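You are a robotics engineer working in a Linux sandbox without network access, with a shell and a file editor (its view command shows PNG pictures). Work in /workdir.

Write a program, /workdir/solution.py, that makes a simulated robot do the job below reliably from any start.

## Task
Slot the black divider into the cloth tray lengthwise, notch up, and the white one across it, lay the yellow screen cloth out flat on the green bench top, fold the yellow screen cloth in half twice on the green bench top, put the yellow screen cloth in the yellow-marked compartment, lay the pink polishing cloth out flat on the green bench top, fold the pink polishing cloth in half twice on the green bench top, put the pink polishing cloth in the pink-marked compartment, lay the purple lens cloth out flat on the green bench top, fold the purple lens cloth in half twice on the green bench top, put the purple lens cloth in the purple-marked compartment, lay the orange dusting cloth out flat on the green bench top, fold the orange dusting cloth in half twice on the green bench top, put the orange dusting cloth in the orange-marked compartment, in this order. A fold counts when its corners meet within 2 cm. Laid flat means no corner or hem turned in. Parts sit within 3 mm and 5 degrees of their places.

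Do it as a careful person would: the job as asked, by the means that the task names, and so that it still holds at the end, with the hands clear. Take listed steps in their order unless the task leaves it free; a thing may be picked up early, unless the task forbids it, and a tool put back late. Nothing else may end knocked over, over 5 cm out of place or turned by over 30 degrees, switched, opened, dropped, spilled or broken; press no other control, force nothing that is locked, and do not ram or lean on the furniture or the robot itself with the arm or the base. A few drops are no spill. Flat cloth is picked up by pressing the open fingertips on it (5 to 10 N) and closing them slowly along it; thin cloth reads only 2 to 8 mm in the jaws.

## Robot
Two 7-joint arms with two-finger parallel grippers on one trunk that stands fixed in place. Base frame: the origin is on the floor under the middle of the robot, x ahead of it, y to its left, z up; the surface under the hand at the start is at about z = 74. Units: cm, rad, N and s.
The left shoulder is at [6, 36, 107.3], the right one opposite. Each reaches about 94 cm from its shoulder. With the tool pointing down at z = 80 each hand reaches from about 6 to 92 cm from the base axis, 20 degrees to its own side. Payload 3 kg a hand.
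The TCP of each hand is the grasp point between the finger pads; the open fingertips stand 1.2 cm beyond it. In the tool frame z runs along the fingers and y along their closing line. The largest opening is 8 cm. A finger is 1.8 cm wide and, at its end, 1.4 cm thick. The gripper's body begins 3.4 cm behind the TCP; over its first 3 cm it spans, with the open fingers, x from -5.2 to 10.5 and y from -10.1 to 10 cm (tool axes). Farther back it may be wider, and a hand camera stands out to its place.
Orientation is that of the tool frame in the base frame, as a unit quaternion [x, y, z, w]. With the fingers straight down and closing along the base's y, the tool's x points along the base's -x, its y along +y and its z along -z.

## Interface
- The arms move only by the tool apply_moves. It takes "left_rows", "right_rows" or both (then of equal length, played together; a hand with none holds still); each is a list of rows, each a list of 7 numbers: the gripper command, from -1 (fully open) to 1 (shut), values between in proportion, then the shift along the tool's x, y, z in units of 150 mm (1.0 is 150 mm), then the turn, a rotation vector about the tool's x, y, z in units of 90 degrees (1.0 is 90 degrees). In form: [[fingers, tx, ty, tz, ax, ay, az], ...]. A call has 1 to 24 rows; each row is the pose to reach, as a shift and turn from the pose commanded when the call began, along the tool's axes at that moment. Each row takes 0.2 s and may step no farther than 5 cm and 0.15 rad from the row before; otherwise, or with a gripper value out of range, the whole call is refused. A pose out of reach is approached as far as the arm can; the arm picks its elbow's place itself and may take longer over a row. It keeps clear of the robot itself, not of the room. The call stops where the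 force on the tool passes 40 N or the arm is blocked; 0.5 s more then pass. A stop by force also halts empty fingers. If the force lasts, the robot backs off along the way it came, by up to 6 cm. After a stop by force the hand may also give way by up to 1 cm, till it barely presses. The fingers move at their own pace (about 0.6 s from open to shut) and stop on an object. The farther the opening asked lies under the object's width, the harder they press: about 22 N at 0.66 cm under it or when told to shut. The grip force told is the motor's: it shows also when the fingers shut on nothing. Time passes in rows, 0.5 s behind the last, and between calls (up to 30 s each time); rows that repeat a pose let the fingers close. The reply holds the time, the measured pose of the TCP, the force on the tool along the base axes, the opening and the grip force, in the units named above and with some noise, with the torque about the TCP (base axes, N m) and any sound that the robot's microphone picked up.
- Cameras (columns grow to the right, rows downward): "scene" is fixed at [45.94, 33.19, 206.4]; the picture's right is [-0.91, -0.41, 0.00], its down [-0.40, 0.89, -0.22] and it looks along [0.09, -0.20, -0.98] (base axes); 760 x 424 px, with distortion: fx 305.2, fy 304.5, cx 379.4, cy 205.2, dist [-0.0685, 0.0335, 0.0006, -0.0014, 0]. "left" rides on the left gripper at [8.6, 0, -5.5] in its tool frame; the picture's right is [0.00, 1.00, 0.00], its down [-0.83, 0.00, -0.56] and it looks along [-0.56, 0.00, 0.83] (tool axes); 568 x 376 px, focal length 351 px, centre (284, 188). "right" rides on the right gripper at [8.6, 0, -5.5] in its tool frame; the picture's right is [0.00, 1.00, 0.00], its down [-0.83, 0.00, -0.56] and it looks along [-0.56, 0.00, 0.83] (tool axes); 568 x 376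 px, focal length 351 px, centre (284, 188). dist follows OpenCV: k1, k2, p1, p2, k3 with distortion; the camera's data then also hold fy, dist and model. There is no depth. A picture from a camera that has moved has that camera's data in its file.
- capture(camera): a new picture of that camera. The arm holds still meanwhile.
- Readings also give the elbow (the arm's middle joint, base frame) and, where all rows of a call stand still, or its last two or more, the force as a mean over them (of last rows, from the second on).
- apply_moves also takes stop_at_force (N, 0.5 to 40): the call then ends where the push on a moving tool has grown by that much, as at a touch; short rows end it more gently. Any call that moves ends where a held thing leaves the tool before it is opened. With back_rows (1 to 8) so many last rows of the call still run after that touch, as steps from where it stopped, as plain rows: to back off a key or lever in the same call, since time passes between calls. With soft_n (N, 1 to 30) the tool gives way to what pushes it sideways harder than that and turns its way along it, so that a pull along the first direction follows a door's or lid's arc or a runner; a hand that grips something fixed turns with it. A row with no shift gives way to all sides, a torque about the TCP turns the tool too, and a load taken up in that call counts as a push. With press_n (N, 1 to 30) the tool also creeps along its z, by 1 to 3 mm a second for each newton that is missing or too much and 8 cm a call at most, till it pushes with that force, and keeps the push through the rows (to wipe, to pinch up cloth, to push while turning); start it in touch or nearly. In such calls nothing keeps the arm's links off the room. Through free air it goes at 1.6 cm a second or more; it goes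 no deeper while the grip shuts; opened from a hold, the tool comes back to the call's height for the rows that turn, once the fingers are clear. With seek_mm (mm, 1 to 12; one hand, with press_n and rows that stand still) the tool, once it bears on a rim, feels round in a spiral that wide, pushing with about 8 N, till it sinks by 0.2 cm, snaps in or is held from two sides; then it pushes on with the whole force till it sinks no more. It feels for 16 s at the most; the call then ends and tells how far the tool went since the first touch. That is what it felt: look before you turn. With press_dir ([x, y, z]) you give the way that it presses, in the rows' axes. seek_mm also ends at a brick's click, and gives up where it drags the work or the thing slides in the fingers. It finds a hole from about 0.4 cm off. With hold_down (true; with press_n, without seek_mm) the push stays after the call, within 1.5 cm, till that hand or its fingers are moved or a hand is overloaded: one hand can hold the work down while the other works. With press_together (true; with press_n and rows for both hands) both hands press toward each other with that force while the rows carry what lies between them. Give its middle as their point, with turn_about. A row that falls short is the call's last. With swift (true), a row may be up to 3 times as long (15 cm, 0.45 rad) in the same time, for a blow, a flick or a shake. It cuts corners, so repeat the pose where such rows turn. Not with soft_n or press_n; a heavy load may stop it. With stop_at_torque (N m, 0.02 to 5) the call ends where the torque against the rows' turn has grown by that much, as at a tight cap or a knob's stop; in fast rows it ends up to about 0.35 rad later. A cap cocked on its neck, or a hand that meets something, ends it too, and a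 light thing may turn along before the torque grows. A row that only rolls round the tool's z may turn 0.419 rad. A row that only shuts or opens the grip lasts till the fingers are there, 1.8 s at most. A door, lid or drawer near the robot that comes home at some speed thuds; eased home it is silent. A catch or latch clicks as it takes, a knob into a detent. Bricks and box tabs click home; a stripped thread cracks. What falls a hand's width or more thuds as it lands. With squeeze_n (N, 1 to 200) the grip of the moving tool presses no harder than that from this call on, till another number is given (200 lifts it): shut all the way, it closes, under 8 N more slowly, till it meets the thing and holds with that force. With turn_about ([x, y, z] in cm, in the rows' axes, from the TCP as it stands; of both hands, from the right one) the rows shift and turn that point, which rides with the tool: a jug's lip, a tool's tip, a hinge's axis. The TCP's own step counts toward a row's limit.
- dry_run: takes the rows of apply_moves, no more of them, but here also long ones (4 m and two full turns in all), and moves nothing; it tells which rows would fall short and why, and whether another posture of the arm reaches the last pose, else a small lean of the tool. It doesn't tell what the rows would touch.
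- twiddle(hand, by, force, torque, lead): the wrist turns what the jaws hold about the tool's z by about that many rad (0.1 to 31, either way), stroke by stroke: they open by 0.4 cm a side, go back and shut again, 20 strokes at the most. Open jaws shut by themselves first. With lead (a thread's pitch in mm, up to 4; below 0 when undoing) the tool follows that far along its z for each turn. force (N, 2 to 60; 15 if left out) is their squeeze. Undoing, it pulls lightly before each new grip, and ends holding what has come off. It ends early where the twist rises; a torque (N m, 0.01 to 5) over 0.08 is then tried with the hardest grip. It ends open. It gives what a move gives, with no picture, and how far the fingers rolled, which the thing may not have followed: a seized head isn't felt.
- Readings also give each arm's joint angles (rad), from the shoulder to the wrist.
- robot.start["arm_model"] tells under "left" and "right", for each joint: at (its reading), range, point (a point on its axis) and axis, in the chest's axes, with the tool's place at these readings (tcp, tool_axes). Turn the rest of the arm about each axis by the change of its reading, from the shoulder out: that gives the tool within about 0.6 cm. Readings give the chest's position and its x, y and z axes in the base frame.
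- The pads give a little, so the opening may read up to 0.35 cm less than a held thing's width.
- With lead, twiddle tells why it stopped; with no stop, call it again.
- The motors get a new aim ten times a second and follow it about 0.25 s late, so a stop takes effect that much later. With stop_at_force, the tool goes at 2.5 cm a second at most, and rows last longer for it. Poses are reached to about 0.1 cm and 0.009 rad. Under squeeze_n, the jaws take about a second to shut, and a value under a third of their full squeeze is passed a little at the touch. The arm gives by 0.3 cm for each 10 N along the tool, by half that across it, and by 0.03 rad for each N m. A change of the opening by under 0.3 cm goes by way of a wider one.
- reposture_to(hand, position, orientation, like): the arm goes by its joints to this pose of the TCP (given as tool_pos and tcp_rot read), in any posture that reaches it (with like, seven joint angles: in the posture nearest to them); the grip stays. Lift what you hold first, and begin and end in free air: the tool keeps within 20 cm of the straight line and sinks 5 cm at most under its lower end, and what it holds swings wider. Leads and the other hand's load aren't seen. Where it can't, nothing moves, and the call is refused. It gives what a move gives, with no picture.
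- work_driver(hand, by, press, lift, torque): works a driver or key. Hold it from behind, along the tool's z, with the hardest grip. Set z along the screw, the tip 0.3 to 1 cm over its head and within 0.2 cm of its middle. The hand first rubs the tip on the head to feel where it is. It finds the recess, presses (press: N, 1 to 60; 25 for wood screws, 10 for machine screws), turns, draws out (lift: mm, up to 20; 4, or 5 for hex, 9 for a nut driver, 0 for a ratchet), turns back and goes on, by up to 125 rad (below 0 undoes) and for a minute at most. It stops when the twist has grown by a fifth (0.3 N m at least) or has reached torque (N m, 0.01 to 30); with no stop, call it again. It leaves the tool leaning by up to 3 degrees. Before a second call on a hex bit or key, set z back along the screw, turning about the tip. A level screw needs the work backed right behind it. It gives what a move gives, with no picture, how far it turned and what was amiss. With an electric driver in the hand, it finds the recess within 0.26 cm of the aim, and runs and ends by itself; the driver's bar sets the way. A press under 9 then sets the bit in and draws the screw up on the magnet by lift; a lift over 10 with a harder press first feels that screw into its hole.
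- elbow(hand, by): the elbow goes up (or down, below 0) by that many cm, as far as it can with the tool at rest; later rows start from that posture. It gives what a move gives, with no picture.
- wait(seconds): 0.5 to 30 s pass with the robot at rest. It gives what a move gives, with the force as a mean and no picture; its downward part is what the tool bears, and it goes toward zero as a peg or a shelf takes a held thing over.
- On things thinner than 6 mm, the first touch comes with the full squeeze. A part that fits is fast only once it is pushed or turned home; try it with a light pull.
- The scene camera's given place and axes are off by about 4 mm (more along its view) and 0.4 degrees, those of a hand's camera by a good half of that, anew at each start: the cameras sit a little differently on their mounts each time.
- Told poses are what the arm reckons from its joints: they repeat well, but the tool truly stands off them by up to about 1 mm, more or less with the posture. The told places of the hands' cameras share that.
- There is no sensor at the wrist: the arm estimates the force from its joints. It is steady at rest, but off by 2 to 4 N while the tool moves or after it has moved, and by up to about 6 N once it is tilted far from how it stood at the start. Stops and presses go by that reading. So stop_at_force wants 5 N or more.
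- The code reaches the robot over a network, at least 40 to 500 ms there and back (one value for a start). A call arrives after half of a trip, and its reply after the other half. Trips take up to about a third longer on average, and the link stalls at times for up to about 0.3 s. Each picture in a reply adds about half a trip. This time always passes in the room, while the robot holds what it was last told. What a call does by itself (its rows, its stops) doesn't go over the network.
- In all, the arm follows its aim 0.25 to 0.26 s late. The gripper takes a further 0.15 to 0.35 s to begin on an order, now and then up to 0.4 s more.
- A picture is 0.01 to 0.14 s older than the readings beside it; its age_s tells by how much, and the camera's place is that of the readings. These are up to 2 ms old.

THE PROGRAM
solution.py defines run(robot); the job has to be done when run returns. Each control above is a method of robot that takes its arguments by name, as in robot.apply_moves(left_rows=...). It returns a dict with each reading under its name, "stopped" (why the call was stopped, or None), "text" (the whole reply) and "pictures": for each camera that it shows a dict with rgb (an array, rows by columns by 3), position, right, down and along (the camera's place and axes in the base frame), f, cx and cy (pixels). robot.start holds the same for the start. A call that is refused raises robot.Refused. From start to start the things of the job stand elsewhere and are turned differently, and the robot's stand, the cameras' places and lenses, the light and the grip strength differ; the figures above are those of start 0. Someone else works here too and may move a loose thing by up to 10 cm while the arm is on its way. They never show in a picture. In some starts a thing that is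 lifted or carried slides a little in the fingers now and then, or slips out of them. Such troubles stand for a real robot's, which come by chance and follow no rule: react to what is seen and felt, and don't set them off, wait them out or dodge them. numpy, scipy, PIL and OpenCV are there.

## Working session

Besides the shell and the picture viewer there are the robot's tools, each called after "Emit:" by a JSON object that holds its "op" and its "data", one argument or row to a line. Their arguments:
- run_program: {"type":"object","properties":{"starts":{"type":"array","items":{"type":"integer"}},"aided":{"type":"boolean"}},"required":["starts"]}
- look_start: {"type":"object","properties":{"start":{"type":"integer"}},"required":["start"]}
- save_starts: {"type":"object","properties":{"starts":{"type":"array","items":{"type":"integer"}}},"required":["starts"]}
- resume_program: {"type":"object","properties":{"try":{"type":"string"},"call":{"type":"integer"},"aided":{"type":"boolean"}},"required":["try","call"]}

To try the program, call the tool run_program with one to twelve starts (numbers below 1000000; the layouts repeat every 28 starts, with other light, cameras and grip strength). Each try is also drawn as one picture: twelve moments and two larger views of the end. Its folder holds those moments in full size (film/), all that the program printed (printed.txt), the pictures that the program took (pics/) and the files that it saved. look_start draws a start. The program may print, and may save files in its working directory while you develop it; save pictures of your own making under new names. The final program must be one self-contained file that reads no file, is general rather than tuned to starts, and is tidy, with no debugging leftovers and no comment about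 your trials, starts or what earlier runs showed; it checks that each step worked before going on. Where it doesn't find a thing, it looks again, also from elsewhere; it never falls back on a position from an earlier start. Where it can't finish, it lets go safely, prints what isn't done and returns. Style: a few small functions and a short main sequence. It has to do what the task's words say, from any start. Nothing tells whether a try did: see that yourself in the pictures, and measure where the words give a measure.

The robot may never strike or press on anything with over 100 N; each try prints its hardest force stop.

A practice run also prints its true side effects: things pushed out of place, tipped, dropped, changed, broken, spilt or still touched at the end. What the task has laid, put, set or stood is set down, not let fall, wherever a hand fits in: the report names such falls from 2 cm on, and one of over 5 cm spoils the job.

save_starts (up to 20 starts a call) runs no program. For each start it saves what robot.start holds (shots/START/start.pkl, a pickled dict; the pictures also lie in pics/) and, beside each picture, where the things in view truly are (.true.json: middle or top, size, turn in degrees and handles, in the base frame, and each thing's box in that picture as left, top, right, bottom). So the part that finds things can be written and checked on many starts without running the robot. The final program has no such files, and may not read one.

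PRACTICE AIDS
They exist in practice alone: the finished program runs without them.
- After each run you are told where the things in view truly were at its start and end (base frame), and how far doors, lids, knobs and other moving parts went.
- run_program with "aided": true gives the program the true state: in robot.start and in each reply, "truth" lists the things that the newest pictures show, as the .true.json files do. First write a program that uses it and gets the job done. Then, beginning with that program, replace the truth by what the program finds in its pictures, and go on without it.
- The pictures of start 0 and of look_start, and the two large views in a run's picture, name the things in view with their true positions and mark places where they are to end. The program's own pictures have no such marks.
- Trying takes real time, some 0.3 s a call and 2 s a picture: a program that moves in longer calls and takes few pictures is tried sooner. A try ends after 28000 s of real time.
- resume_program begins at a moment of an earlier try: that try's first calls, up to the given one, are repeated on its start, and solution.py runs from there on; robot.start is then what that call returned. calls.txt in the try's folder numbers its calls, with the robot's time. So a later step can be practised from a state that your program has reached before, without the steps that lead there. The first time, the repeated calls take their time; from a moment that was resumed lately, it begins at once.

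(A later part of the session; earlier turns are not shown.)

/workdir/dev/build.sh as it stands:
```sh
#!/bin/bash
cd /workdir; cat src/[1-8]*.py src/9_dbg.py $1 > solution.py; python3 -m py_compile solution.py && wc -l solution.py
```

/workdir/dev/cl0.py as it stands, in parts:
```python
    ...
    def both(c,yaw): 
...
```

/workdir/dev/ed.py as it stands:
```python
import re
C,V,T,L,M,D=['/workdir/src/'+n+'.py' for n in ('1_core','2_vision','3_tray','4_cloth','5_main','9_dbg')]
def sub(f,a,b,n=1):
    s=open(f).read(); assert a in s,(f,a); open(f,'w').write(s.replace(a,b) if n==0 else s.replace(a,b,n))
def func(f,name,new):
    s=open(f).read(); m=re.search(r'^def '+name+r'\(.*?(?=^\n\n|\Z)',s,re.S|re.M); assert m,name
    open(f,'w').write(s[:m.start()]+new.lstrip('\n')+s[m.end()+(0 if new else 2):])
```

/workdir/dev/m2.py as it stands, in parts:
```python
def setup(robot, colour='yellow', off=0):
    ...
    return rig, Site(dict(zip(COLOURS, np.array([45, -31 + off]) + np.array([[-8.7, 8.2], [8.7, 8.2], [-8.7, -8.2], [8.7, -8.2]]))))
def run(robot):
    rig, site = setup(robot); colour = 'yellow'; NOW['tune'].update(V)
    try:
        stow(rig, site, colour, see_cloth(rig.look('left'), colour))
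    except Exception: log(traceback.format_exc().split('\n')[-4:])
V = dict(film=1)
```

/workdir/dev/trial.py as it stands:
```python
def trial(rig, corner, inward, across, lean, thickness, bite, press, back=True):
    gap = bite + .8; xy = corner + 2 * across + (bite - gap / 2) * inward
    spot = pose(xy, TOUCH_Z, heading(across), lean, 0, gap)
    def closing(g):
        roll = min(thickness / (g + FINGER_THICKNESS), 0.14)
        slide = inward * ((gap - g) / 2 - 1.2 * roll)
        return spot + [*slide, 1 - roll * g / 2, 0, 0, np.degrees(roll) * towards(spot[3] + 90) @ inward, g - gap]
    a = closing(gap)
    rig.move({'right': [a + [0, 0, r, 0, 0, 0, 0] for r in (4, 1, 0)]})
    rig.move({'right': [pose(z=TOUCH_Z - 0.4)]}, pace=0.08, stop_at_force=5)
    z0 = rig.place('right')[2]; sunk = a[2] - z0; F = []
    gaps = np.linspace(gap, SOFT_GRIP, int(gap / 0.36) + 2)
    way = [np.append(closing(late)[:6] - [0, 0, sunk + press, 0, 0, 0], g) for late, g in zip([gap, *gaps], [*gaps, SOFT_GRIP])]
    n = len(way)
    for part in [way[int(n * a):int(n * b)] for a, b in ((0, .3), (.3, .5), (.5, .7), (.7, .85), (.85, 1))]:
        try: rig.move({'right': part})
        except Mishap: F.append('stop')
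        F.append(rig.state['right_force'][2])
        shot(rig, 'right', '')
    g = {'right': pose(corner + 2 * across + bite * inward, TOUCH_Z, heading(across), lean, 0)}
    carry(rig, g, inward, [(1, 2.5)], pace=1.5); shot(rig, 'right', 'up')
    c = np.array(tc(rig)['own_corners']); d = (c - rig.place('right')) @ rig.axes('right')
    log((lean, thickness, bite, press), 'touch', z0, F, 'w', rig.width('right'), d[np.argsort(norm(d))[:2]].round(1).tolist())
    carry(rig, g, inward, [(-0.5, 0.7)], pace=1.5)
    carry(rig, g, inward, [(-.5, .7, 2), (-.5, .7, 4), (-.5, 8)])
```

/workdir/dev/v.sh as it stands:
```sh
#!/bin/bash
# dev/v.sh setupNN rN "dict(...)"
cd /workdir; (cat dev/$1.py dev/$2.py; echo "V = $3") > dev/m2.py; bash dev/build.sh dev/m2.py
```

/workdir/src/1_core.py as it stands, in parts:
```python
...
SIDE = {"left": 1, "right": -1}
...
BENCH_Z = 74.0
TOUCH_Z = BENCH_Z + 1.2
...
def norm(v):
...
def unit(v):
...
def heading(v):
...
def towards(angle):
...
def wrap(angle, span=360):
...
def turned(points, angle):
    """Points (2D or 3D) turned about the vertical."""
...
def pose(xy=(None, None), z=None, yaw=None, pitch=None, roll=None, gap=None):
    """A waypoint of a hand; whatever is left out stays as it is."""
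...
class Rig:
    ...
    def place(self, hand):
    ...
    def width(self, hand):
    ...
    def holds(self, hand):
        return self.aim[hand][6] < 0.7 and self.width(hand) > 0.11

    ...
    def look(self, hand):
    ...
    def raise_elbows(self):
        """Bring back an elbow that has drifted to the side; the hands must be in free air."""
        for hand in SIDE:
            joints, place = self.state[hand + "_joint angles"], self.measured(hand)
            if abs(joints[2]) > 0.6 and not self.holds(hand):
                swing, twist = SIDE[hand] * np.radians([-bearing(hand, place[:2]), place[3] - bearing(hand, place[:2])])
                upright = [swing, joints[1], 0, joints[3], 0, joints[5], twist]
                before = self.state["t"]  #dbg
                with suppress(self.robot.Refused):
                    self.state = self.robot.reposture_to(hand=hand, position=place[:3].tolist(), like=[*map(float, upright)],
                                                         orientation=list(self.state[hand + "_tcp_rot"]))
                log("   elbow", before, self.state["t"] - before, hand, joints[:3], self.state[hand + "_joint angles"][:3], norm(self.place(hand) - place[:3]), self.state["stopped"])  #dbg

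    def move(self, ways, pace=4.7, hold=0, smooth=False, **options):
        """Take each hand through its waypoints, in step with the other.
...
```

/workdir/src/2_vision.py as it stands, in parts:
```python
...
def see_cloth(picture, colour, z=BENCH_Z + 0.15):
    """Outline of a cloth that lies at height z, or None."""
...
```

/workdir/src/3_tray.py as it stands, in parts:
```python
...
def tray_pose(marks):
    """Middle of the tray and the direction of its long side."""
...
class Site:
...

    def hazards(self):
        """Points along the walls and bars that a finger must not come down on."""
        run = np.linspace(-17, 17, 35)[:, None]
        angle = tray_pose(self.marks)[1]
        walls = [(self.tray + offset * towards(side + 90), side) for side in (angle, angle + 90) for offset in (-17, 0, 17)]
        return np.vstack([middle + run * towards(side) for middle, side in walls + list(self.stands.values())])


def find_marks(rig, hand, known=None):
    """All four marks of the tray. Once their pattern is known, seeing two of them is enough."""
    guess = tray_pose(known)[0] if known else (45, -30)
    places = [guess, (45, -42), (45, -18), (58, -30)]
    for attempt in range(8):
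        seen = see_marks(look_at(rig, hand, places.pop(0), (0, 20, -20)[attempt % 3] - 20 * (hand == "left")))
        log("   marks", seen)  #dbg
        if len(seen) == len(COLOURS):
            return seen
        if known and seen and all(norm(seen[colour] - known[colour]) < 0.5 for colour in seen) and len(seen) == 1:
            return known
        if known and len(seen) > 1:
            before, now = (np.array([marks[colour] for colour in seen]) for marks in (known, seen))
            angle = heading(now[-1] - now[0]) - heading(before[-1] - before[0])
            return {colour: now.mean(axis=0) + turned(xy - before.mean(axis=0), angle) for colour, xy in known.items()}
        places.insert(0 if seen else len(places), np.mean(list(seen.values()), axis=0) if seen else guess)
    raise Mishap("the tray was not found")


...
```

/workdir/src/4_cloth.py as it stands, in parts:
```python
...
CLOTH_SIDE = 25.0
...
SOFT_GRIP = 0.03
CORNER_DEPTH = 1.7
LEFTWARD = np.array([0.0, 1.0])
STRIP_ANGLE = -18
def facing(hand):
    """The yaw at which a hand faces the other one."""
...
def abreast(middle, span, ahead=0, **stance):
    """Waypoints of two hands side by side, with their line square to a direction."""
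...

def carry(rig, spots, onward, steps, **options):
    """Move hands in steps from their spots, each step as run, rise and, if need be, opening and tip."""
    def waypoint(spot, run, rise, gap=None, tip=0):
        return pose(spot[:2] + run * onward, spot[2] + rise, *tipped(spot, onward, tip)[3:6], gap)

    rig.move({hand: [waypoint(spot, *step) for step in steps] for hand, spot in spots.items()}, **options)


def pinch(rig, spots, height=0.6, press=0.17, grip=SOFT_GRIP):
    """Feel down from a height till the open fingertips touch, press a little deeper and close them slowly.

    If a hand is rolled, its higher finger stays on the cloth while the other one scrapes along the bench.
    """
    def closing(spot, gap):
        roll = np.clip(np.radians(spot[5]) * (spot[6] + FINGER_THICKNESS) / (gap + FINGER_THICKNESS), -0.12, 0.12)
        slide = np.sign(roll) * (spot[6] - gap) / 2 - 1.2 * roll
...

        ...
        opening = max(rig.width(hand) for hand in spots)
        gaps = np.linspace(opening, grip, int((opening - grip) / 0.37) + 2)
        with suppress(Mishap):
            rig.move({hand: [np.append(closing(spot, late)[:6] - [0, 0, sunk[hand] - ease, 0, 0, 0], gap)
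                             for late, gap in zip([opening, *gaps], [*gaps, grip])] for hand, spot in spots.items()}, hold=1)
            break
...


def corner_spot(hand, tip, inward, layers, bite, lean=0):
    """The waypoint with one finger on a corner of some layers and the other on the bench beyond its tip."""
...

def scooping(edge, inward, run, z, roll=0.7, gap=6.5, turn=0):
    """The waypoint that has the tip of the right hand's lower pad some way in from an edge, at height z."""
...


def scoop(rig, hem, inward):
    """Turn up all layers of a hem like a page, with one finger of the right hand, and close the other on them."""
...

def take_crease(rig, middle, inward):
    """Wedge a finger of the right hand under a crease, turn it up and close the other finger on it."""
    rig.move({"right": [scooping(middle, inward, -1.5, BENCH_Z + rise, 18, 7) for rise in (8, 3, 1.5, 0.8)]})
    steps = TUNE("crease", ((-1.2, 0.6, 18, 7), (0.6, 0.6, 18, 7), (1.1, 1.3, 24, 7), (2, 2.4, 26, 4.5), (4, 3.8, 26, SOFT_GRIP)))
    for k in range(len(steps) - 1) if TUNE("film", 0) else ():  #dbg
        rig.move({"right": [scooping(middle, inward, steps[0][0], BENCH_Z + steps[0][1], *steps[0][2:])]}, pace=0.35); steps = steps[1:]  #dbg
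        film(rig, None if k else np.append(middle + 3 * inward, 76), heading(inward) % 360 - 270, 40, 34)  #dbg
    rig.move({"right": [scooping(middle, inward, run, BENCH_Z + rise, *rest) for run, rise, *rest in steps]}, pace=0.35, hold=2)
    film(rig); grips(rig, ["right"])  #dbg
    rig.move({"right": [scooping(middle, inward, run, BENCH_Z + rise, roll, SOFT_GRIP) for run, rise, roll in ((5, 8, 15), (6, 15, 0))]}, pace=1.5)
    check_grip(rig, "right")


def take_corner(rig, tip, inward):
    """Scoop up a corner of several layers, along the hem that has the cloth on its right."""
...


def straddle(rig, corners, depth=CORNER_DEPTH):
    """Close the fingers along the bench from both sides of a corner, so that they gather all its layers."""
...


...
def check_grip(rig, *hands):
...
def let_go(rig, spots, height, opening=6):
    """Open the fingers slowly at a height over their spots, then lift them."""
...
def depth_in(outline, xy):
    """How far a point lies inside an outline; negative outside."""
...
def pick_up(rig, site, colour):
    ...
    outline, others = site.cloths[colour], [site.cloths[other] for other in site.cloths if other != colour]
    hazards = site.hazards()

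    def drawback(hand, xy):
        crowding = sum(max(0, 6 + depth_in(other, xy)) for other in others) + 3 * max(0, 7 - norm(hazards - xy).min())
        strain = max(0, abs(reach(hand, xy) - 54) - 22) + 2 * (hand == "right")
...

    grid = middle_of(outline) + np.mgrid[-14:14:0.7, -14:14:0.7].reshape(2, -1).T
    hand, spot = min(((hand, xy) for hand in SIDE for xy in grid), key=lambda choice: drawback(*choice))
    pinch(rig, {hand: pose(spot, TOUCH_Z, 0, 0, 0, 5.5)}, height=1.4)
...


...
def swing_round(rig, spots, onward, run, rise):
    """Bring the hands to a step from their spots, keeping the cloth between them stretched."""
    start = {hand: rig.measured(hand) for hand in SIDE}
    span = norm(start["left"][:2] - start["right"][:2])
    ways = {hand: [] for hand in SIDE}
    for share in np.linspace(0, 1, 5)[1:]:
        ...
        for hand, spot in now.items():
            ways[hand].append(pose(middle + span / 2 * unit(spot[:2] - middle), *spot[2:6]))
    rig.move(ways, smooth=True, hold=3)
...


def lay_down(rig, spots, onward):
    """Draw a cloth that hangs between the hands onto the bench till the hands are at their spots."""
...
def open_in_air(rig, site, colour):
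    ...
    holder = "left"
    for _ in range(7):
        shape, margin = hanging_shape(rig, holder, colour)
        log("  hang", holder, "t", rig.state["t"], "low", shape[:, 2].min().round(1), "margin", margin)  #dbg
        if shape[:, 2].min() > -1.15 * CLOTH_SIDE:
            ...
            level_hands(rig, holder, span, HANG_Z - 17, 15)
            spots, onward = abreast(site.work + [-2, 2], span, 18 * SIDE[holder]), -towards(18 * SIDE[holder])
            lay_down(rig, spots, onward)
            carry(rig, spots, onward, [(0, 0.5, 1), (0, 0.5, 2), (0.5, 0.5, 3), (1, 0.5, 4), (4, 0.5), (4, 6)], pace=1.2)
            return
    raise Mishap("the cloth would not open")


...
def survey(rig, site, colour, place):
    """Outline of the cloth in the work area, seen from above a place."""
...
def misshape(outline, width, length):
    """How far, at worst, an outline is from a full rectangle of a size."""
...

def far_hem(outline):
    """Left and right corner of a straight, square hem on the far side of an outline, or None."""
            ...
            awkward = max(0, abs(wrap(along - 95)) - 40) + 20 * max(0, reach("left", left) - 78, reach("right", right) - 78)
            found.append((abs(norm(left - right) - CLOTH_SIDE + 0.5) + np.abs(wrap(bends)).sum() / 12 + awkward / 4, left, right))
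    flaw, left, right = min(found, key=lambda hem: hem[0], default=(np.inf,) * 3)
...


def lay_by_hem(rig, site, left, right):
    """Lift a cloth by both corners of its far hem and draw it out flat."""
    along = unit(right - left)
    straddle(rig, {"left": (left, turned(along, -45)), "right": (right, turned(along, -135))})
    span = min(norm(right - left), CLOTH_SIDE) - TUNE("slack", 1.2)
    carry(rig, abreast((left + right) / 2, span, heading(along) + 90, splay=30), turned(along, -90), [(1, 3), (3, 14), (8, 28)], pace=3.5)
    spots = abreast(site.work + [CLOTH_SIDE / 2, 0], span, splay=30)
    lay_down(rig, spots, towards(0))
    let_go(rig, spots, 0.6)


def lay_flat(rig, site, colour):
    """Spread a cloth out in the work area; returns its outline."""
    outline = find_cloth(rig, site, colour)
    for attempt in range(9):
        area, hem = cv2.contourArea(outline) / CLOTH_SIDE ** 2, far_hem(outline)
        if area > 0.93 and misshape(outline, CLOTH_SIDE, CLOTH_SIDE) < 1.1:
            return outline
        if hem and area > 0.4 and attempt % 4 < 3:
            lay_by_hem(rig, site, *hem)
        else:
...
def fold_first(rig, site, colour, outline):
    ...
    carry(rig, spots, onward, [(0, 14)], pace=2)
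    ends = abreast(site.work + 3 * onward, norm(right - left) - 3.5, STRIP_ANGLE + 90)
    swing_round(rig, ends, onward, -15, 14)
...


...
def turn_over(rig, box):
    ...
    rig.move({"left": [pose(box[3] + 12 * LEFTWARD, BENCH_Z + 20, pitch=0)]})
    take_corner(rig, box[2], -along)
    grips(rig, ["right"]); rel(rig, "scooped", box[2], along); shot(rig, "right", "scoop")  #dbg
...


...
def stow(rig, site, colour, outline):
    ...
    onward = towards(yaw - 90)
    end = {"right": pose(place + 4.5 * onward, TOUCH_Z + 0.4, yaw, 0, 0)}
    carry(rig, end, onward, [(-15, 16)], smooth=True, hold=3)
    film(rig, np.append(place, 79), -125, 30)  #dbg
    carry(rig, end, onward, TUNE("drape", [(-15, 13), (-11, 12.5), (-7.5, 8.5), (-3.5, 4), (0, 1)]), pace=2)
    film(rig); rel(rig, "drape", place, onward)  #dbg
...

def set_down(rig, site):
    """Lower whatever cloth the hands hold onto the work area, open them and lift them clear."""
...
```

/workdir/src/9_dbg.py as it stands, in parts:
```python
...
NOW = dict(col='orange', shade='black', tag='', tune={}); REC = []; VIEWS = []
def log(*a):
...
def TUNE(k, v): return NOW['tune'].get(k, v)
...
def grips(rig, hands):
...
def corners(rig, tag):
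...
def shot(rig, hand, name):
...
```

View /workdir/start0/pics/000_scene.png

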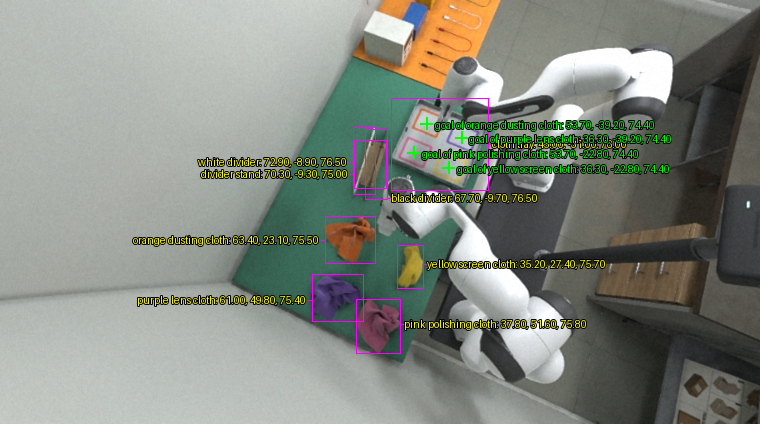

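```bash
cd /workdir && grep -h "elbow" runs/046_*/log.txt | head -8 | cut -c1-130; python3 - <<'P'
exec(open('dev/ed.py').read())
func(L,'scooping','''def scooping(hand, edge, inward, run, z, roll=0.7, gap=6.5, turn=0):
    """The waypoint that has the tip of a hand's lower pad some way in from a far edge, at height z."""
    offset, lift = turned([gap / 2, TOUCH_Z - BENCH_Z], roll)
    turn, roll = -SIDE[hand] * turn, -SIDE[hand] * roll
    return pose(edge + run * inward + offset * turned(inward, turn), z + lift, heading(-inward) + facing(hand) + turn, 0, roll, gap)
''')
func(L,'scoop','''def scoop(rig, hems, inward):
    """Turn up all layers of a hem like a page with one finger, and close the other on them."""
    rig.move({hand: [scooping(hand, hem, inward, -1.2, BENCH_Z + rise, turn=25) for rise in (8, 3, 1, 0.5)]
              for hand, hem in hems.items()})
    floor = {}
    for hand, hem in hems.items():
        rig.move({hand: [pose(z=TOUCH_Z - 0.3)]}, pace=0.08, stop_at_force=5)
        floor[hand] = rig.place(hand)[2] - scooping(hand, hem, inward, 0, 0.05)[2]
    steps = ((-1.2, 0, 0.7, 6.5, 25), (0.6, 0, 0.7, 6.5, 25), (0.9, 0.4, 0.7, 6.5, 25), (1.4, 1, 10, 6.5, 25),
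             (2.2, 1.5, 24, 4.5, 15), (4.4, 2.6, 26, SOFT_GRIP, 10))
    rig.move({hand: [scooping(hand, hem, inward, run, floor[hand] + rise, *rest) for run, rise, *rest in steps]
              for hand, hem in hems.items()}, pace=0.35, hold=2)
    log("   scoop", rig.state["t"], {h: (round(float(floor[h]), 2), rig.width(h)) for h in hems})  #dbg
''')
func(L,'take_crease','''def take_crease(rig, middle, inward):
    """Wedge a finger of the right hand under a crease, close the other finger on it and lift it."""
    def way(*steps):
        return {"right": [scooping("right", middle, inward, run, BENCH_Z + rise, *rest) for run, rise, *rest in steps]}

    rig.move(way(*((-1.5, rise, 18, 7) for rise in (8, 3, 1.5, 0.8))))
    rig.move(way((-1.2, 0.6, 18, 7), (0.6, 0.6, 18, 7), (1.1, 1.3, 24, 7), (2, 2.4, 26, 4.5), (4, 3.8, 26, SOFT_GRIP)),
             pace=0.35, hold=2)
    rig.move(way((5, 8, 15, SOFT_GRIP), (6, 15, 0, SOFT_GRIP)), pace=1.5)
    check_grip(rig, "right")
''')
func(L,'take_corner','''def take_corners(rig, tips, inward):
    """Scoop up corners of a far hem, each with the hand of its side."""
    for deeper in (0, 0.3, 0.6):
        hems = {hand: tip + 1.5 * turned(inward, 90 * SIDE[hand]) + deeper * inward
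                for hand, tip in tips.items() if not rig.holds(hand)}
        if hems:
            scoop(rig, hems, inward)
    check_grip(rig, *tips)
''')
func(L,'straddle','')
sub(L,'take_corner(rig, box[2], -along)','take_corners(rig, {"right": box[2]}, -along)')
sub(L,'CORNER_DEPTH = 1.7\n','')
sub(L,', press=0.17, grip=SOFT_GRIP):',', press=0.17):')
sub(L,'np.linspace(opening, grip, int((opening - grip) / 0.37) + 2)','np.linspace(opening, SOFT_GRIP, int(opening / 0.37) + 2)')
sub(L,'[*gaps, grip]','[*gaps, SOFT_GRIP]')
sub(C,'self.aim[hand][6] < 0.7','self.aim[hand][6] < 0.1')
func(L,'lay_by_hem','''def lay_by_hem(rig, site, left, right):
    """Lift a cloth by both corners of its far hem and draw it out flat."""
    along = unit(right - left)
    inward = turned(along, -90)
    if TUNE("lay", "A") in "AC":  #dbg
        take_corners(rig, {"left": left, "right": right}, inward)
    else:  #dbg
        pinch(rig, {"left": corner_spot("left", left + 1.7 * along, inward, 1, 3.2, 3), "right": corner_spot("right", right - 1.7 * along, inward, 1, 3.2, 3)})  #dbg
    span = norm(rig.place("left") - rig.place("right"))
    carry(rig, abreast((left + right) / 2, span, heading(-inward)), inward, [(6, 7), (9, 28)], pace=3)
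    shot(rig, "left", "up"); shot(rig, "right", "up")  #dbg
    if TUNE("lay", "A") == "A":  #dbg
        spots = abreast(site.work + [11, 0], span)
        lay_down(rig, spots, towards(0))
        let_go(rig, spots, 0.6, 4.5)
    else:  #dbg
        spots, onward = abreast(site.work - [7.5, 0], span), towards(180)  #dbg
        lay_down(rig, spots, onward)  #dbg
        carry(rig, spots, onward, [(0, 0.45, 1), (0, 0.45, 2), (0.5, 0.45, 3), (1, 0.45, 4), (6.5, 0.45), (6.5, 6)], pace=1.2)  #dbg
''')
sub(C,'''            if abs(joints[2]) > 0.6 and not self.holds(hand):''','''            if abs(joints[2]) > 0.3 and place[4] < 35:''')
sub(L,'''    for _ in range(7):
        shape, margin''','''    for _ in range(7):
        rig.raise_elbows()
        shape, margin''')
sub(L,'''    carry(rig, end, onward, [(-15, 16)], smooth=True, hold=3)''','''    carry(rig, end, onward, [(-16, 17)], smooth=True, hold=3)''')
sub(L,'''TUNE("drape", [(-15, 13), (-11, 12.5), (-7.5, 8.5), (-3.5, 4), (0, 1)])''','''[(-16, 14.8), (-13, 14.3), (-10.5, 12), (-7.5, 8.5), (-3.5, 4), (0, 1)]''')
sub(L,'place + 4.5 * onward','place + 5.2 * onward')
sub(L,'(6, 15, 0, SOFT_GRIP)','(6, 17.5, 0, SOFT_GRIP)')
sub(T,'''        if known and seen and all(norm(seen[colour] - known[colour]) < 0.5 for colour in seen) and len(seen) == 1:
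            return known
        if known and len(seen) > 1:
''','''        if known and seen:
''')
open('dev/r13.py','w').write('''def run(robot):
    rig, site = setup(robot); colour = 'yellow'; NOW['tune'].update(V)
    outline = see_cloth(rig.look('left'), colour)
    for v in V['seq']:
        NOW['tune']['lay'] = NOW['tag'] = v
        try:
            lay_by_hem(rig, site, *far_hem(outline))
        except Mishap as m: log('MISHAP', m); set_down(rig, site)
        except Exception: log(traceback.format_exc()); return
        outline = survey(rig, site, colour, site.work); misshape(outline, 25, 25)
''')
P
bash dev/v.sh setup32 r13 "dict(seq='AAB')"; grep -n "raise_elbows" src/*.py | cut -c1-80
```

```text
   elbow 13.3 1.8 left [0.733, 0.394, 0.702] [1.283, 0.319, 0.031] 0.05 None
   elbow 389.6 2.9 right [-0.75, -0.602, 1.037] [0.476, -0.347, -0.262] 0.05 None
   elbow 13.2 2.3 left [0.476, 0.309, 0.885] [1.211, 0.209, 0.038] 0.09 None
   elbow 14.2 2.7 left [0.689, 0.375, 0.74] [1.283, 0.293, 0.028] 0.04 None
   elbow 641.7 2.3 right [-0.517, -0.45, 0.817] [0.356, -0.326, -0.106] 0.07 None
   elbow 14.7 2.4 left [0.627, 0.438, 0.85] [1.293, 0.316, 0.023] 0.04 None
   elbow 465.8 2.1 right [-0.478, -0.435, 0.75] [0.164, -0.335, 0.072] 0.03 None
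   elbow 842.7 2.5 left [1.339, 0.087, -0.611] [0.967, 0.073, -0.225] 0.04 None
1239 solution.py
src/1_core.py:123:    def raise_elbows(self):
src/3_tray.py:21:    rig.raise_elbows()
src/4_cloth.py:153:            rig.raise_elbows()
src/4_cloth.py:335:        rig.raise_elbows()
src/4_cloth.py:361:    rig.raise_elbows()
```

Emit:
{"op": "resume_program", "data": {
  "try": "046_start32",
  "call": 112,
  "aided": true
}}

```text
start 32: the program ran to its end; ended at 391 s after 42 calls; force stops 0; side effects: none; picture: runs/078_start32/film.png
truly, at the start (base frame, cm): black divider middle [68.6, 5.7, 76.5], turned -80.0 degrees; white divider middle [73.8, 6.6, 76.5], turned -80.0 degrees; yellow screen cloth middle [35.2, 27.4, 75.7], its own corners [[38.9, 26.5, 74.1], [34.3, 35.1, 74.1], [31.3, 21.8, 74.6], [36.6, 16.1, 74.2]], 22% lying open; green bench top top [63.0, 2.5, 74.0], turned 90.0 degrees; yellow-marked compartment top [36.3, -22.8, 74.4], turned -90.0 degrees; pink polishing cloth middle [37.8, 51.6, 75.8], its own corners [[39.9, 44.9, 74.1], [32.3, 53.0, 74.1], [33.4, 63.5, 74.1], [42.4, 48.2, 74.2]], 38% lying open; pink-marked compartment top [53.7, -22.8, 74.4], turned -90.0 degrees; purple lens cloth middle [59.2, 52.7, 75.5], its own corners [[61.9, 57.5, 74.1], [56.0, 63.1, 74.1], [49.4, 58.6, 75.8], [58.7, 49.1, 74.1]], 38% lying open; purple-marked compartment top [36.3, -39.2, 74.4], turned -90.0 degrees; orange dusting cloth middle [64.5, 19.1, 77.4], its own corners [[62.5, 12.9, 74.9], [57.1, 19.4, 74.1], [61.9, 18.4, 78.7], [74.6, 16.9, 77.0]], 23% lying open; orange-marked compartment top [53.7, -39.2, 74.4], turned -90.0 degrees; divider stand middle [71.2, 6.1, 75.0], turned -80.0 degrees; cloth tray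 middle [45.0, -31.0, 76.0], turned -90.0 degrees
truly, at the end (base frame, cm): black divider middle [68.6, 5.7, 76.5], turned -80.0 degrees; white divider middle [73.8, 6.6, 76.5], turned -80.0 degrees; yellow screen cloth middle [49.6, 7.4, 74.2], its own corners [[64.1, -3.1, 74.2], [39.1, -4.6, 74.9], [35.1, 17.0, 74.1], [59.3, 21.5, 75.0]], 96% lying open; green bench top top [63.0, 2.5, 74.0], turned 90.0 degrees; yellow-marked compartment top [36.3, -22.8, 74.4], turned -90.0 degrees; pink polishing cloth middle [37.8, 51.6, 75.8], its own corners [[39.9, 44.9, 74.1], [32.3, 53.0, 74.1], [33.4, 63.5, 74.1], [42.4, 48.2, 74.2]], 38% lying open; pink-marked compartment top [53.7, -22.8, 74.4], turned -90.0 degrees; purple lens cloth middle [59.2, 52.7, 75.5], its own corners [[61.9, 57.5, 74.1], [56.0, 63.1, 74.1], [49.4, 58.6, 75.8], [58.7, 49.1, 74.1]], 38% lying open; orange dusting cloth middle [84.3, 33.4, 76.1], its own corners [[79.6, 31.6, 74.1], [77.7, 32.6, 74.1], [78.4, 37.2, 74.2], [85.6, 31.7, 74.1]], 25% lying open; orange-marked compartment top [53.7, -39.2, 74.4], turned -90.0 degrees; cloth tray middle [45.0, -31.0, 76.0], turned -90.0 degrees; divider stand middle [71.2, 6.1, 75.0], turned -80.0 degrees
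```

```bash
cd /workdir && cat > dev/two.sh <<'E'
#!/bin/bash
# newest resume: log, surveys in one row, shots under them
cd /workdir; python3 - <<'P'
import sys,glob,os,cv2,numpy as np
d=sorted(glob.glob('runs/*'))[-1]; rows=[]
print(''.join(l[:170].rstrip()+'\n' for l in open(d+'/log.txt') if 'elbow' not in l and 'marks' not in l),end='')
if os.path.exists(d+'/rec.pkl'): os.system(f'python3 dev/showrec.py 9 0.13 all {d}'); im=cv2.imread('view/a.png'); rows.append(im[:,im.any(axis=(0,2))])
ims=[cv2.imread(f) for f in sorted(glob.glob(d+'/x_*.png'))]
for k in range(0,len(ims),6):
    h=max(i.shape[0] for i in ims[k:k+6]); rows.append(np.hstack([cv2.copyMakeBorder(i,0,h-i.shape[0],0,0,0) for i in ims[k:k+6]]))
w=max(i.shape[1] for i in rows); cv2.imwrite('view/a.png',np.vstack([cv2.copyMakeBorder(i,0,0,0,w-i.shape[1],0) for i in rows]))
P
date
E
bash dev/two.sh
```

```text
  hem flaw 1.2 [52.67 25.58] [61.03  2.09]
   scoop 283.6 {'left': (74.0, 0.18), 'right': (73.87, 0.0)}
   scoop 293.9 {'right': (73.89, 0.0)}
   scoop 304.2 {'right': (73.88, 0.0)}
   grips 0.18 28.1 [0.1 0.  0.6] 0.0 19.6 [ 1.7 -4.   1.1]
MISHAP the cloth is not in the fingers
 survey yellow A t 317.8 area 343 (0.58, 76.1) [ 8.7 15.5 23.9 24.2 24.4 33.1]
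  shape [26.93 22.03 25.22  3.68] blunt 2.18 ragged 3.04
  hem flaw 2.3 [51.88 24.99] [59.89  2.37]
   scoop 332.6 {'left': (73.98, 0.18), 'right': (73.9, 0.0)}
   scoop 342.4 {'right': (73.9, 0.0)}
   scoop 352.5 {'right': (73.9, 0.0)}
   grips 0.18 28.0 [-0.1 -0.   0.3] 0.0 21.0 [ 1.8 -3.5  1.2]
MISHAP the cloth is not in the fingers
 survey yellow A t 363.2 area 331 (0.56, 76.2) [ 8.5 15.2 22.4 23.6 24.3 32.9]
  shape [32.96 16.65 13.44 18.24] blunt 3.40 ragged 1.94
  hem flaw 3.4 [51.6  24.88] [58.44  2.45]
   pinch 375.2 0 [75.42, 75.38] [(2.6, 0.29), (4.7, 0.21)]
   grips 0.29 28.2 [ 0.9  0.1 -0.2] 0.18 16.9 [ 1.6 -0.  -0.2]
   corners hanging [[64.7, -3.1, 77.1], [64.5, -4.7, 102.3], [64.6, 18.0, 102.3], [65.6, 20.6, 81.0]]
 survey yellow B t 391.1 area 591 (0.96, 75.5) [22.  24.6 25.1 25.1 33.  35.3]
  shape [23.98 24.43 25.31 23.59] blunt 0.96 ragged 1.11
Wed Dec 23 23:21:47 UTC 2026
```

View /workdir/view/a.png

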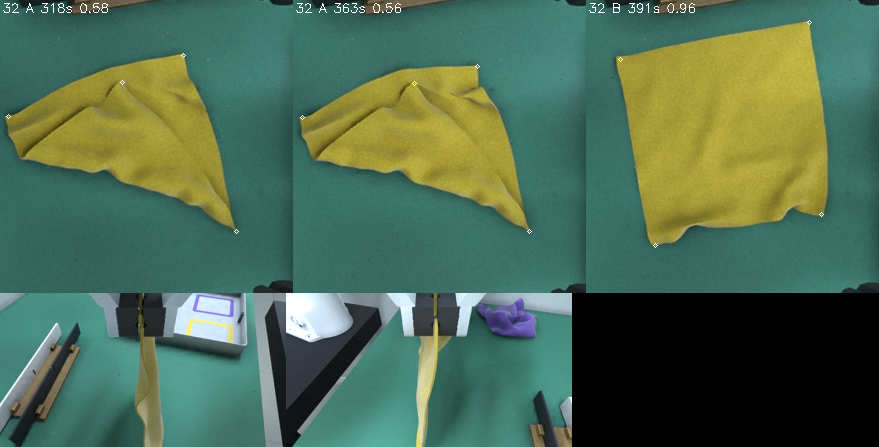

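```bash
cd /workdir && python3 - <<'P'
exec(open('dev/ed.py').read())
func(L,'lay_by_hem','''def lay_by_hem(rig, site, left, right):
    """Lift a cloth by both corners of its far hem, turn it over, draw it out flat and stroke the hem down."""
    along = unit(right - left)
    inward = turned(along, -90)
    spots = {hand: corner_spot(hand, tip + 1.7 * SIDE[hand] * along, inward, 1, TUNE("bite", 3.2), lean=3)
             for hand, tip in zip(SIDE, (left, right))}
    pinch(rig, spots)
    carry(rig, spots, inward, [(3, 3), (8, CLOTH_SIDE + 3)], pace=3)
    span = CLOTH_SIDE - 3.5
    lay_down(rig, abreast(site.work - [TUNE("back", 9), 0], span), towards(180))
    strokes = [(abreast(site.work - [TUNE("back", 9) + run, 0], span + TUNE("div", 0.3) * run, gap=gap), rise, roll)
               for run, rise, gap, roll in ((0, 0.45, 1, 0), (0, 0.45, 2, 0), (1, 0.6, 3, 4), (6, 0.75, 3, 8), (6, 6, 3, 12))]
    rig.move({hand: [spots[hand] + [0, 0, rise, 0, 0, -SIDE[hand] * roll, 0] for spots, rise, roll in strokes] for hand in SIDE}, pace=1.2)
''')
sub(L,'''    span = norm(start["left"][:2] - start["right"][:2])
''','''    spans = [norm(both["left"][:2] - both["right"][:2]) for both in (start, spots)]
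''')
sub(L,'pose(middle + span / 2 * unit(spot[:2] - middle), *spot[2:6])','pose(middle + np.interp(share, [0, 1], spans) / 2 * unit(spot[:2] - middle), *spot[2:6])')
func(L,'let_go','')
s=open('dev/r13.py').read().replace("NOW['tune']['lay'] = NOW['tag'] = v","NOW['tune'].update(v); NOW['tag'] = 'lay'; log(v)")
open('dev/r13.py','w').write(s)
P
bash dev/v.sh setup32 r13 "dict(seq=[dict(bite=b) for b in (2.6,3.2,2.6,3.2)])"
```

```text
1228 solution.py
```

Emit:
{"op": "resume_program", "data": {
  "try": "046_start32",
  "call": 112,
  "aided": true
}}

```text
start 32: the program ran to its end; ended at 338 s after 27 calls; force stops 0; side effects: none; picture: runs/079_start32/film.png
truly, at the start (base frame, cm): black divider middle [68.6, 5.7, 76.5], turned -80.0 degrees; white divider middle [73.8, 6.6, 76.5], turned -80.0 degrees; yellow screen cloth middle [35.2, 27.4, 75.7], its own corners [[38.9, 26.5, 74.1], [34.3, 35.1, 74.1], [31.3, 21.8, 74.6], [36.6, 16.1, 74.2]], 22% lying open; green bench top top [63.0, 2.5, 74.0], turned 90.0 degrees; yellow-marked compartment top [36.3, -22.8, 74.4], turned -90.0 degrees; pink polishing cloth middle [37.8, 51.6, 75.8], its own corners [[39.9, 44.9, 74.1], [32.3, 53.0, 74.1], [33.4, 63.5, 74.1], [42.4, 48.2, 74.2]], 38% lying open; pink-marked compartment top [53.7, -22.8, 74.4], turned -90.0 degrees; purple lens cloth middle [59.2, 52.7, 75.5], its own corners [[61.9, 57.5, 74.1], [56.0, 63.1, 74.1], [49.4, 58.6, 75.8], [58.7, 49.1, 74.1]], 38% lying open; purple-marked compartment top [36.3, -39.2, 74.4], turned -90.0 degrees; orange dusting cloth middle [64.5, 19.1, 77.4], its own corners [[62.5, 12.9, 74.9], [57.1, 19.4, 74.1], [61.9, 18.4, 78.7], [74.6, 16.9, 77.0]], 23% lying open; orange-marked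 compartment top [53.7, -39.2, 74.4], turned -90.0 degrees; divider stand middle [71.2, 6.1, 75.0], turned -80.0 degrees; cloth tray middle [45.0, -31.0, 76.0], turned -90.0 degrees
truly, at the end (base frame, cm): black divider middle [68.6, 5.7, 76.5], turned -80.0 degrees; white divider middle [73.7, 6.6, 76.5], turned -80.0 degrees; yellow screen cloth middle [52.7, 10.5, 75.4], its own corners [[47.9, 11.5, 76.0], [52.8, 2.2, 75.5], [55.7, 6.2, 74.1], [52.9, 5.1, 75.0]], 30% lying open; green bench top top [63.0, 2.5, 74.0], turned 90.0 degrees; yellow-marked compartment top [36.3, -22.8, 74.4], turned -90.0 degrees; pink polishing cloth middle [37.8, 51.6, 75.8], its own corners [[39.9, 44.9, 74.1], [32.3, 53.0, 74.1], [33.4, 63.5, 74.1], [42.4, 48.2, 74.2]], 38% lying open; pink-marked compartment top [53.7, -22.8, 74.4], turned -90.0 degrees; purple lens cloth middle [59.2, 52.7, 75.5], its own corners [[61.9, 57.5, 74.1], [56.0, 63.1, 74.1], [49.4, 58.6, 75.8], [58.7, 49.1, 74.1]], 38% lying open; orange dusting cloth middle [84.3, 33.4, 76.1], its own corners [[79.6, 31.6, 74.1], [77.7, 32.6, 74.1], [78.4, 37.2, 74.2], [85.6, 31.7, 74.1]], 25% lying open; orange-marked compartment top [53.7, -39.2, 74.4], turned -90.0 degrees; cloth tray middle [45.0, -31.0, 76.0], turned -90.0 degrees; divider stand middle [71.2, 6.1, 75.0], turned -80.0 degrees
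```

```bash
cd /workdir && bash dev/two.sh
```

```text
{'bite': 2.6}
  hem flaw 1.4 [52.59 25.55] [61.03  2.09]
   pinch 281.2 0 [75.41, 75.31] [(2.3, 0.18), (4.2, 0.18)]
   grips 0.18 28.3 [ 1.3  0.  -0.3] 0.18 28.3 [ 1.3 -0.  -0.3]
   corners hanging [[63.1, -6.3, 77.2], [63.1, -5.1, 102.4], [63.0, 19.0, 102.4], [64.7, 18.4, 77.3]]
 survey yellow lay t 300.7 area 603 (0.98, 75.6) [23.2 24.3 25.  25.2 34.3 34.7]
  shape [25.25 22.32 25.24 25.57] blunt 0.44 ragged 0.81
{'bite': 3.2}
  hem flaw 2.4 [62.64 18.63] [60.66 -6.87]
   pinch 311.3 0 [76.09, 75.32] [(0.9, 0.0), (3.4, 0.26)]
   grips 0.0 21.3 [-22.7   0.1   2.3] 0.26 27.7 [ 1.5 -0.1  1.1]
MISHAP the cloth is not in the fingers
 survey yellow lay t 338.2 area 174 (0.3, 78.3) [ 2.9  3.1  5.1  8.2  9.6 10.5]
  shape [14.66 10.34 12.13 22.45] blunt 2.79 ragged 2.56
{'bite': 2.6}
  hem flaw 14.1 [47.49 19.64] [62.9  10.49]
Traceback (most recent call last):
  File "solution.py", line 1224, in run
    lay_by_hem(rig, site, *far_hem(outline))
    ~~~~~~~~~~^^^^^^^^^^^^^^^^^^^^^^^^^^^^^^
TypeError: Value after * must be an iterable, not NoneType

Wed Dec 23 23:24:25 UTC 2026
```

View /workdir/view/a.png

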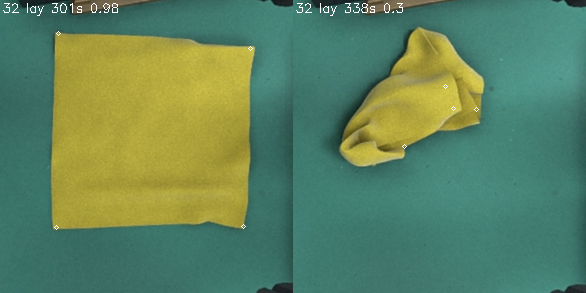

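```bash
cd /workdir && python3 - <<'P'
exec(open('dev/ed.py').read())
func(L,'lay_by_hem','''def lay_by_hem(rig, site, left, right):
    """Lift a cloth by both corners of its far hem, turn it over and draw it out flat."""
    along = unit(right - left)
    inward = turned(along, -90)
    spots = {hand: corner_spot(hand, tip + 1.7 * SIDE[hand] * along, inward, 1, TUNE("bite", 2.6), lean=3)
             for hand, tip in zip(SIDE, (left, right))}
    pinch(rig, spots)
    carry(rig, spots, inward, [(2, 1.5)], pace=1)
    grips(rig, SIDE)  #dbg
    if all(rig.holds(hand) for hand in SIDE):
        carry(rig, spots, inward, [(8, CLOTH_SIDE + 3)], pace=3)
        lay_down(rig, site.work - [11, 0], CLOTH_SIDE - TUNE("insets", 2.5), 0)
    else:
        carry(rig, spots, inward, [(1, 0.6), (0, 0.6, 3), (0, 0.6), (0, 0.6), (0, 5)], pace=1.2)
''')
func(L,'lay_down','''def lay_down(rig, place, span, ahead):
    """Draw a cloth that hangs between the hands backward onto the bench, and stroke its held edge down at a place."""
    spots, onward = abreast(place, span, ahead), -towards(ahead)
    swing_round(rig, spots, onward, -24, 27)
    corners(rig, "hanging"); log("   F", rig.state["left_force"], rig.state["right_force"])  #dbg
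    carry(rig, spots, onward, [(-23.5, 22), (-18.5, 17), (-4, 2.8), (0, 0.6)], pace=2.5)
    corners(rig, "down")  #dbg
    carry(rig, spots, onward, [(0, 0.5, 1), (0, 0.5, 2), (1, 0.6, 3, 4), (4.5, 0.75, 3, 8), (4, 6, 3, 12)], pace=1.2)
''')
func(L,'tipped','')
func(L,'carry','''def carry(rig, spots, onward, steps, **options):
    """Move hands in steps from their spots, each step as run, rise and, if need be, opening and outward roll."""
    def waypoint(hand, run, rise, gap=None, roll=0):
        return pose(spots[hand][:2] + run * onward, spots[hand][2] + rise, *spots[hand][3:5], -SIDE[hand] * roll, gap)

    rig.move({hand: [waypoint(hand, *step) for step in steps] for hand in spots}, **options)
''')
sub(L,'''            spots, onward = abreast(site.work + [-2, 2], span, 18 * SIDE[holder]), -towards(18 * SIDE[holder])
            lay_down(rig, spots, onward)
            carry(rig, spots, onward, [(0, 0.5, 1), (0, 0.5, 2), (0.5, 0.5, 3), (1, 0.5, 4), (4, 0.5), (4, 6)], pace=1.2)
            return
''','''            return lay_down(rig, site.work + [-4.5, 2], span, 18 * SIDE[holder])
''')
sub(L,'def far_hem(outline):','def far_hem(site, outline):')
sub(L,'''            found.append((abs(norm(left - right) - CLOTH_SIDE + 0.5) + np.abs(wrap(bends)).sum() / 12 + awkward / 4, left, right))''',
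'''            awkward += 40 * max(0, 4.5 - site.room_at(left), 4.5 - site.room_at(right))
            found.append((abs(norm(left - right) - CLOTH_SIDE + 0.5) + np.abs(wrap(bends)).sum() / 12 + awkward / 4, left, right))''')
sub(L,'far_hem(outline)\n','far_hem(site, outline)\n')
sub(T,'''    def hazards(self):
        """Points along the walls and bars that a finger must not come down on."""''','''    def room_at(self, xy):
        """How far a place is from the walls and bars that a finger must not come down on."""''')
sub(T,'''        return np.vstack([middle + run * towards(side) for middle, side in walls + list(self.stands.values())])''',
'''        return min(norm(middle + run * towards(side) - xy).min() for middle, side in walls + list(self.stands.values()))''')
sub(T,'''        angle = tray_pose(self.marks)[1]
        walls = [(self.tray + offset''','''        tray, angle = tray_pose(self.marks)
        walls = [(tray + offset''')
sub(L,'''    hazards = site.hazards()
''','')
sub(L,'7 - norm(hazards - xy).min()','7 - site.room_at(xy)')
sub(L,'''for hand in SIDE for xy in grid), key''','''for xy in grid if depth_in(outline, xy) > 0 for hand in SIDE),
                     key''')
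sub(L,'norm(right - left) - 3.5, STRIP_ANGLE + 90)','CLOTH_SIDE - 3.1, STRIP_ANGLE + 90)')
s=open('dev/r13.py').read().replace("far_hem(outline)","far_hem(site, outline)")
open('dev/r13.py','w').write(s)
P
bash dev/v.sh setup32 r13 "dict(seq=[dict(insets=b) for b in (2.5,2.5,2.1,2.1)])"
```

```text
1223 solution.py
```

Emit:
{"op": "resume_program", "data": {
  "try": "046_start32",
  "call": 112,
  "aided": true
}}

```text
start 32: the program ran to its end; ended at 300 s after 13 calls; force stops 0; side effects: none; picture: runs/080_start32/film.png
truly, at the start (base frame, cm): black divider middle [68.6, 5.7, 76.5], turned -80.0 degrees; white divider middle [73.8, 6.6, 76.5], turned -80.0 degrees; yellow screen cloth middle [35.2, 27.4, 75.7], its own corners [[38.9, 26.5, 74.1], [34.3, 35.1, 74.1], [31.3, 21.8, 74.6], [36.6, 16.1, 74.2]], 22% lying open; green bench top top [63.0, 2.5, 74.0], turned 90.0 degrees; yellow-marked compartment top [36.3, -22.8, 74.4], turned -90.0 degrees; pink polishing cloth middle [37.8, 51.6, 75.8], its own corners [[39.9, 44.9, 74.1], [32.3, 53.0, 74.1], [33.4, 63.5, 74.1], [42.4, 48.2, 74.2]], 38% lying open; pink-marked compartment top [53.7, -22.8, 74.4], turned -90.0 degrees; purple lens cloth middle [59.2, 52.7, 75.5], its own corners [[61.9, 57.5, 74.1], [56.0, 63.1, 74.1], [49.4, 58.6, 75.8], [58.7, 49.1, 74.1]], 38% lying open; purple-marked compartment top [36.3, -39.2, 74.4], turned -90.0 degrees; orange dusting cloth middle [64.5, 19.1, 77.4], its own corners [[62.5, 12.9, 74.9], [57.1, 19.4, 74.1], [61.9, 18.4, 78.7], [74.6, 16.9, 77.0]], 23% lying open; orange-marked compartment top [53.7, -39.2, 74.4], turned -90.0 degrees; divider stand middle [71.2, 6.1, 75.0], turned -80.0 degrees; cloth tray middle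 [45.0, -31.0, 76.0], turned -90.0 degrees
truly, at the end (base frame, cm): black divider middle [68.6, 5.7, 76.5], turned -80.0 degrees; white divider middle [73.8, 6.6, 76.5], turned -80.0 degrees; yellow screen cloth middle [44.5, 4.0, 74.2], its own corners [[53.9, -10.8, 74.2], [31.4, -5.0, 74.2], [34.5, 17.9, 74.4], [59.2, 13.9, 74.4]], 96% lying open; green bench top top [63.0, 2.5, 74.0], turned 90.0 degrees; yellow-marked compartment top [36.3, -22.8, 74.4], turned -90.0 degrees; pink polishing cloth middle [37.8, 51.6, 75.8], its own corners [[39.9, 44.9, 74.1], [32.3, 53.0, 74.1], [33.4, 63.5, 74.1], [42.4, 48.2, 74.2]], 38% lying open; pink-marked compartment top [53.7, -22.8, 74.4], turned -90.0 degrees; purple lens cloth middle [59.2, 52.7, 75.5], its own corners [[61.9, 57.5, 74.1], [56.0, 63.1, 74.1], [49.4, 58.6, 75.8], [58.7, 49.1, 74.1]], 38% lying open; orange dusting cloth middle [84.3, 33.4, 76.1], its own corners [[79.6, 31.6, 74.1], [77.7, 32.6, 74.1], [78.4, 37.2, 74.2], [85.6, 31.7, 74.1]], 25% lying open; orange-marked compartment top [53.7, -39.2, 74.4], turned -90.0 degrees; cloth tray middle [45.0, -31.0, 76.0], turned -90.0 degrees; divider stand middle [71.2, 6.1, 75.0], turned -80.0 degrees
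```

```bash
cd /workdir && bash dev/two.sh
```

```text
{'insets': 2.5}
  hem flaw 1.4 [52.59 25.55] [61.03  2.09]
   pinch 280.4 0 [75.42, 75.32] [(2.4, 0.18), (4.8, 0.18)]
   grips 0.18 27.9 [ 1.5  0.  -0.2] 0.18 24.4 [ 0.5 -0.1 -0.9]
   grips 0.18 28.0 [ 1.5 -0.  -0.2] 0.18 24.4 [ 0.5 -0.  -0.9]
   corners hanging [[60.8, -7.7, 79.2], [61.0, -4.6, 103.2], [61.0, 19.6, 102.4], [63.8, 16.8, 77.9]]
   F [-1.7, -4.9, 0.2] [-1.0, 4.2, -0.7]
   corners down [[56.8, -8.9, 74.2], [37.2, -4.7, 76.8], [37.1, 19.6, 76.0], [60.4, 16.1, 74.3]]
 survey yellow lay t 299.8 area 596 (0.96, 76.0) [23.1 23.2 25.  25.3 33.6 34.6]
  shape [24.11 23.12 25.55 25.22] blunt 0.51 ragged 0.80
{'insets': 2.5}
  hem flaw 10.3 [34.55 17.99] [59.19 14.09]
Traceback (most recent call last):
  File "solution.py", line 1219, in run
    lay_by_hem(rig, site, *far_hem(site, outline))
    ~~~~~~~~~~^^^^^^^^^^^^^^^^^^^^^^^^^^^^^^^^^^^^
TypeError: Value after * must be an iterable, not NoneType

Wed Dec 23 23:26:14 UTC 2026
```

View /workdir/view/a.png

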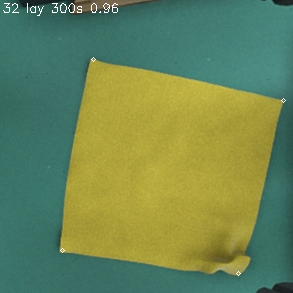

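```bash
cd /workdir && python3 - <<'P'
exec(open('dev/ed.py').read())
sub(L,'''    carry(rig, spots, onward, [(0, 0.5, 1), (0, 0.5, 2), (1, 0.6, 3, 4), (4.5, 0.75, 3, 8), (4, 6, 3, 12)], pace=1.2)
''','''    carry(rig, spots, onward, [(gap / 2 - 0.5, 0.5, gap) for gap in (1, 2, 3, 4, 4, 4)], pace=1.2)
    if TUNE("shots2", 0): shot(rig, "left", "open"); shot(rig, "right", "open")  #dbg
    carry(rig, spots, onward, [(2.5, 1.1, 4, 2), (4.5, 1.8, 4, 8), (4, 6, 4, 12)], pace=1)
''')
sub(L,'''awkward += 40 * max(0, 4.5 - site.room_at(left), 4.5 - site.room_at(right))''','''awkward += 40 * (min(site.room_at(left + 2.4 * towards(along - 135)), site.room_at(right + 2.4 * towards(along - 45))) < 3.3)''')
P
bash dev/v.sh setup32 r13 "dict(shots2=1,seq=[dict(insets=b) for b in (2.7,2.7,2.7,2.4,2.4,2.4)])"
```

```text
1225 solution.py
```

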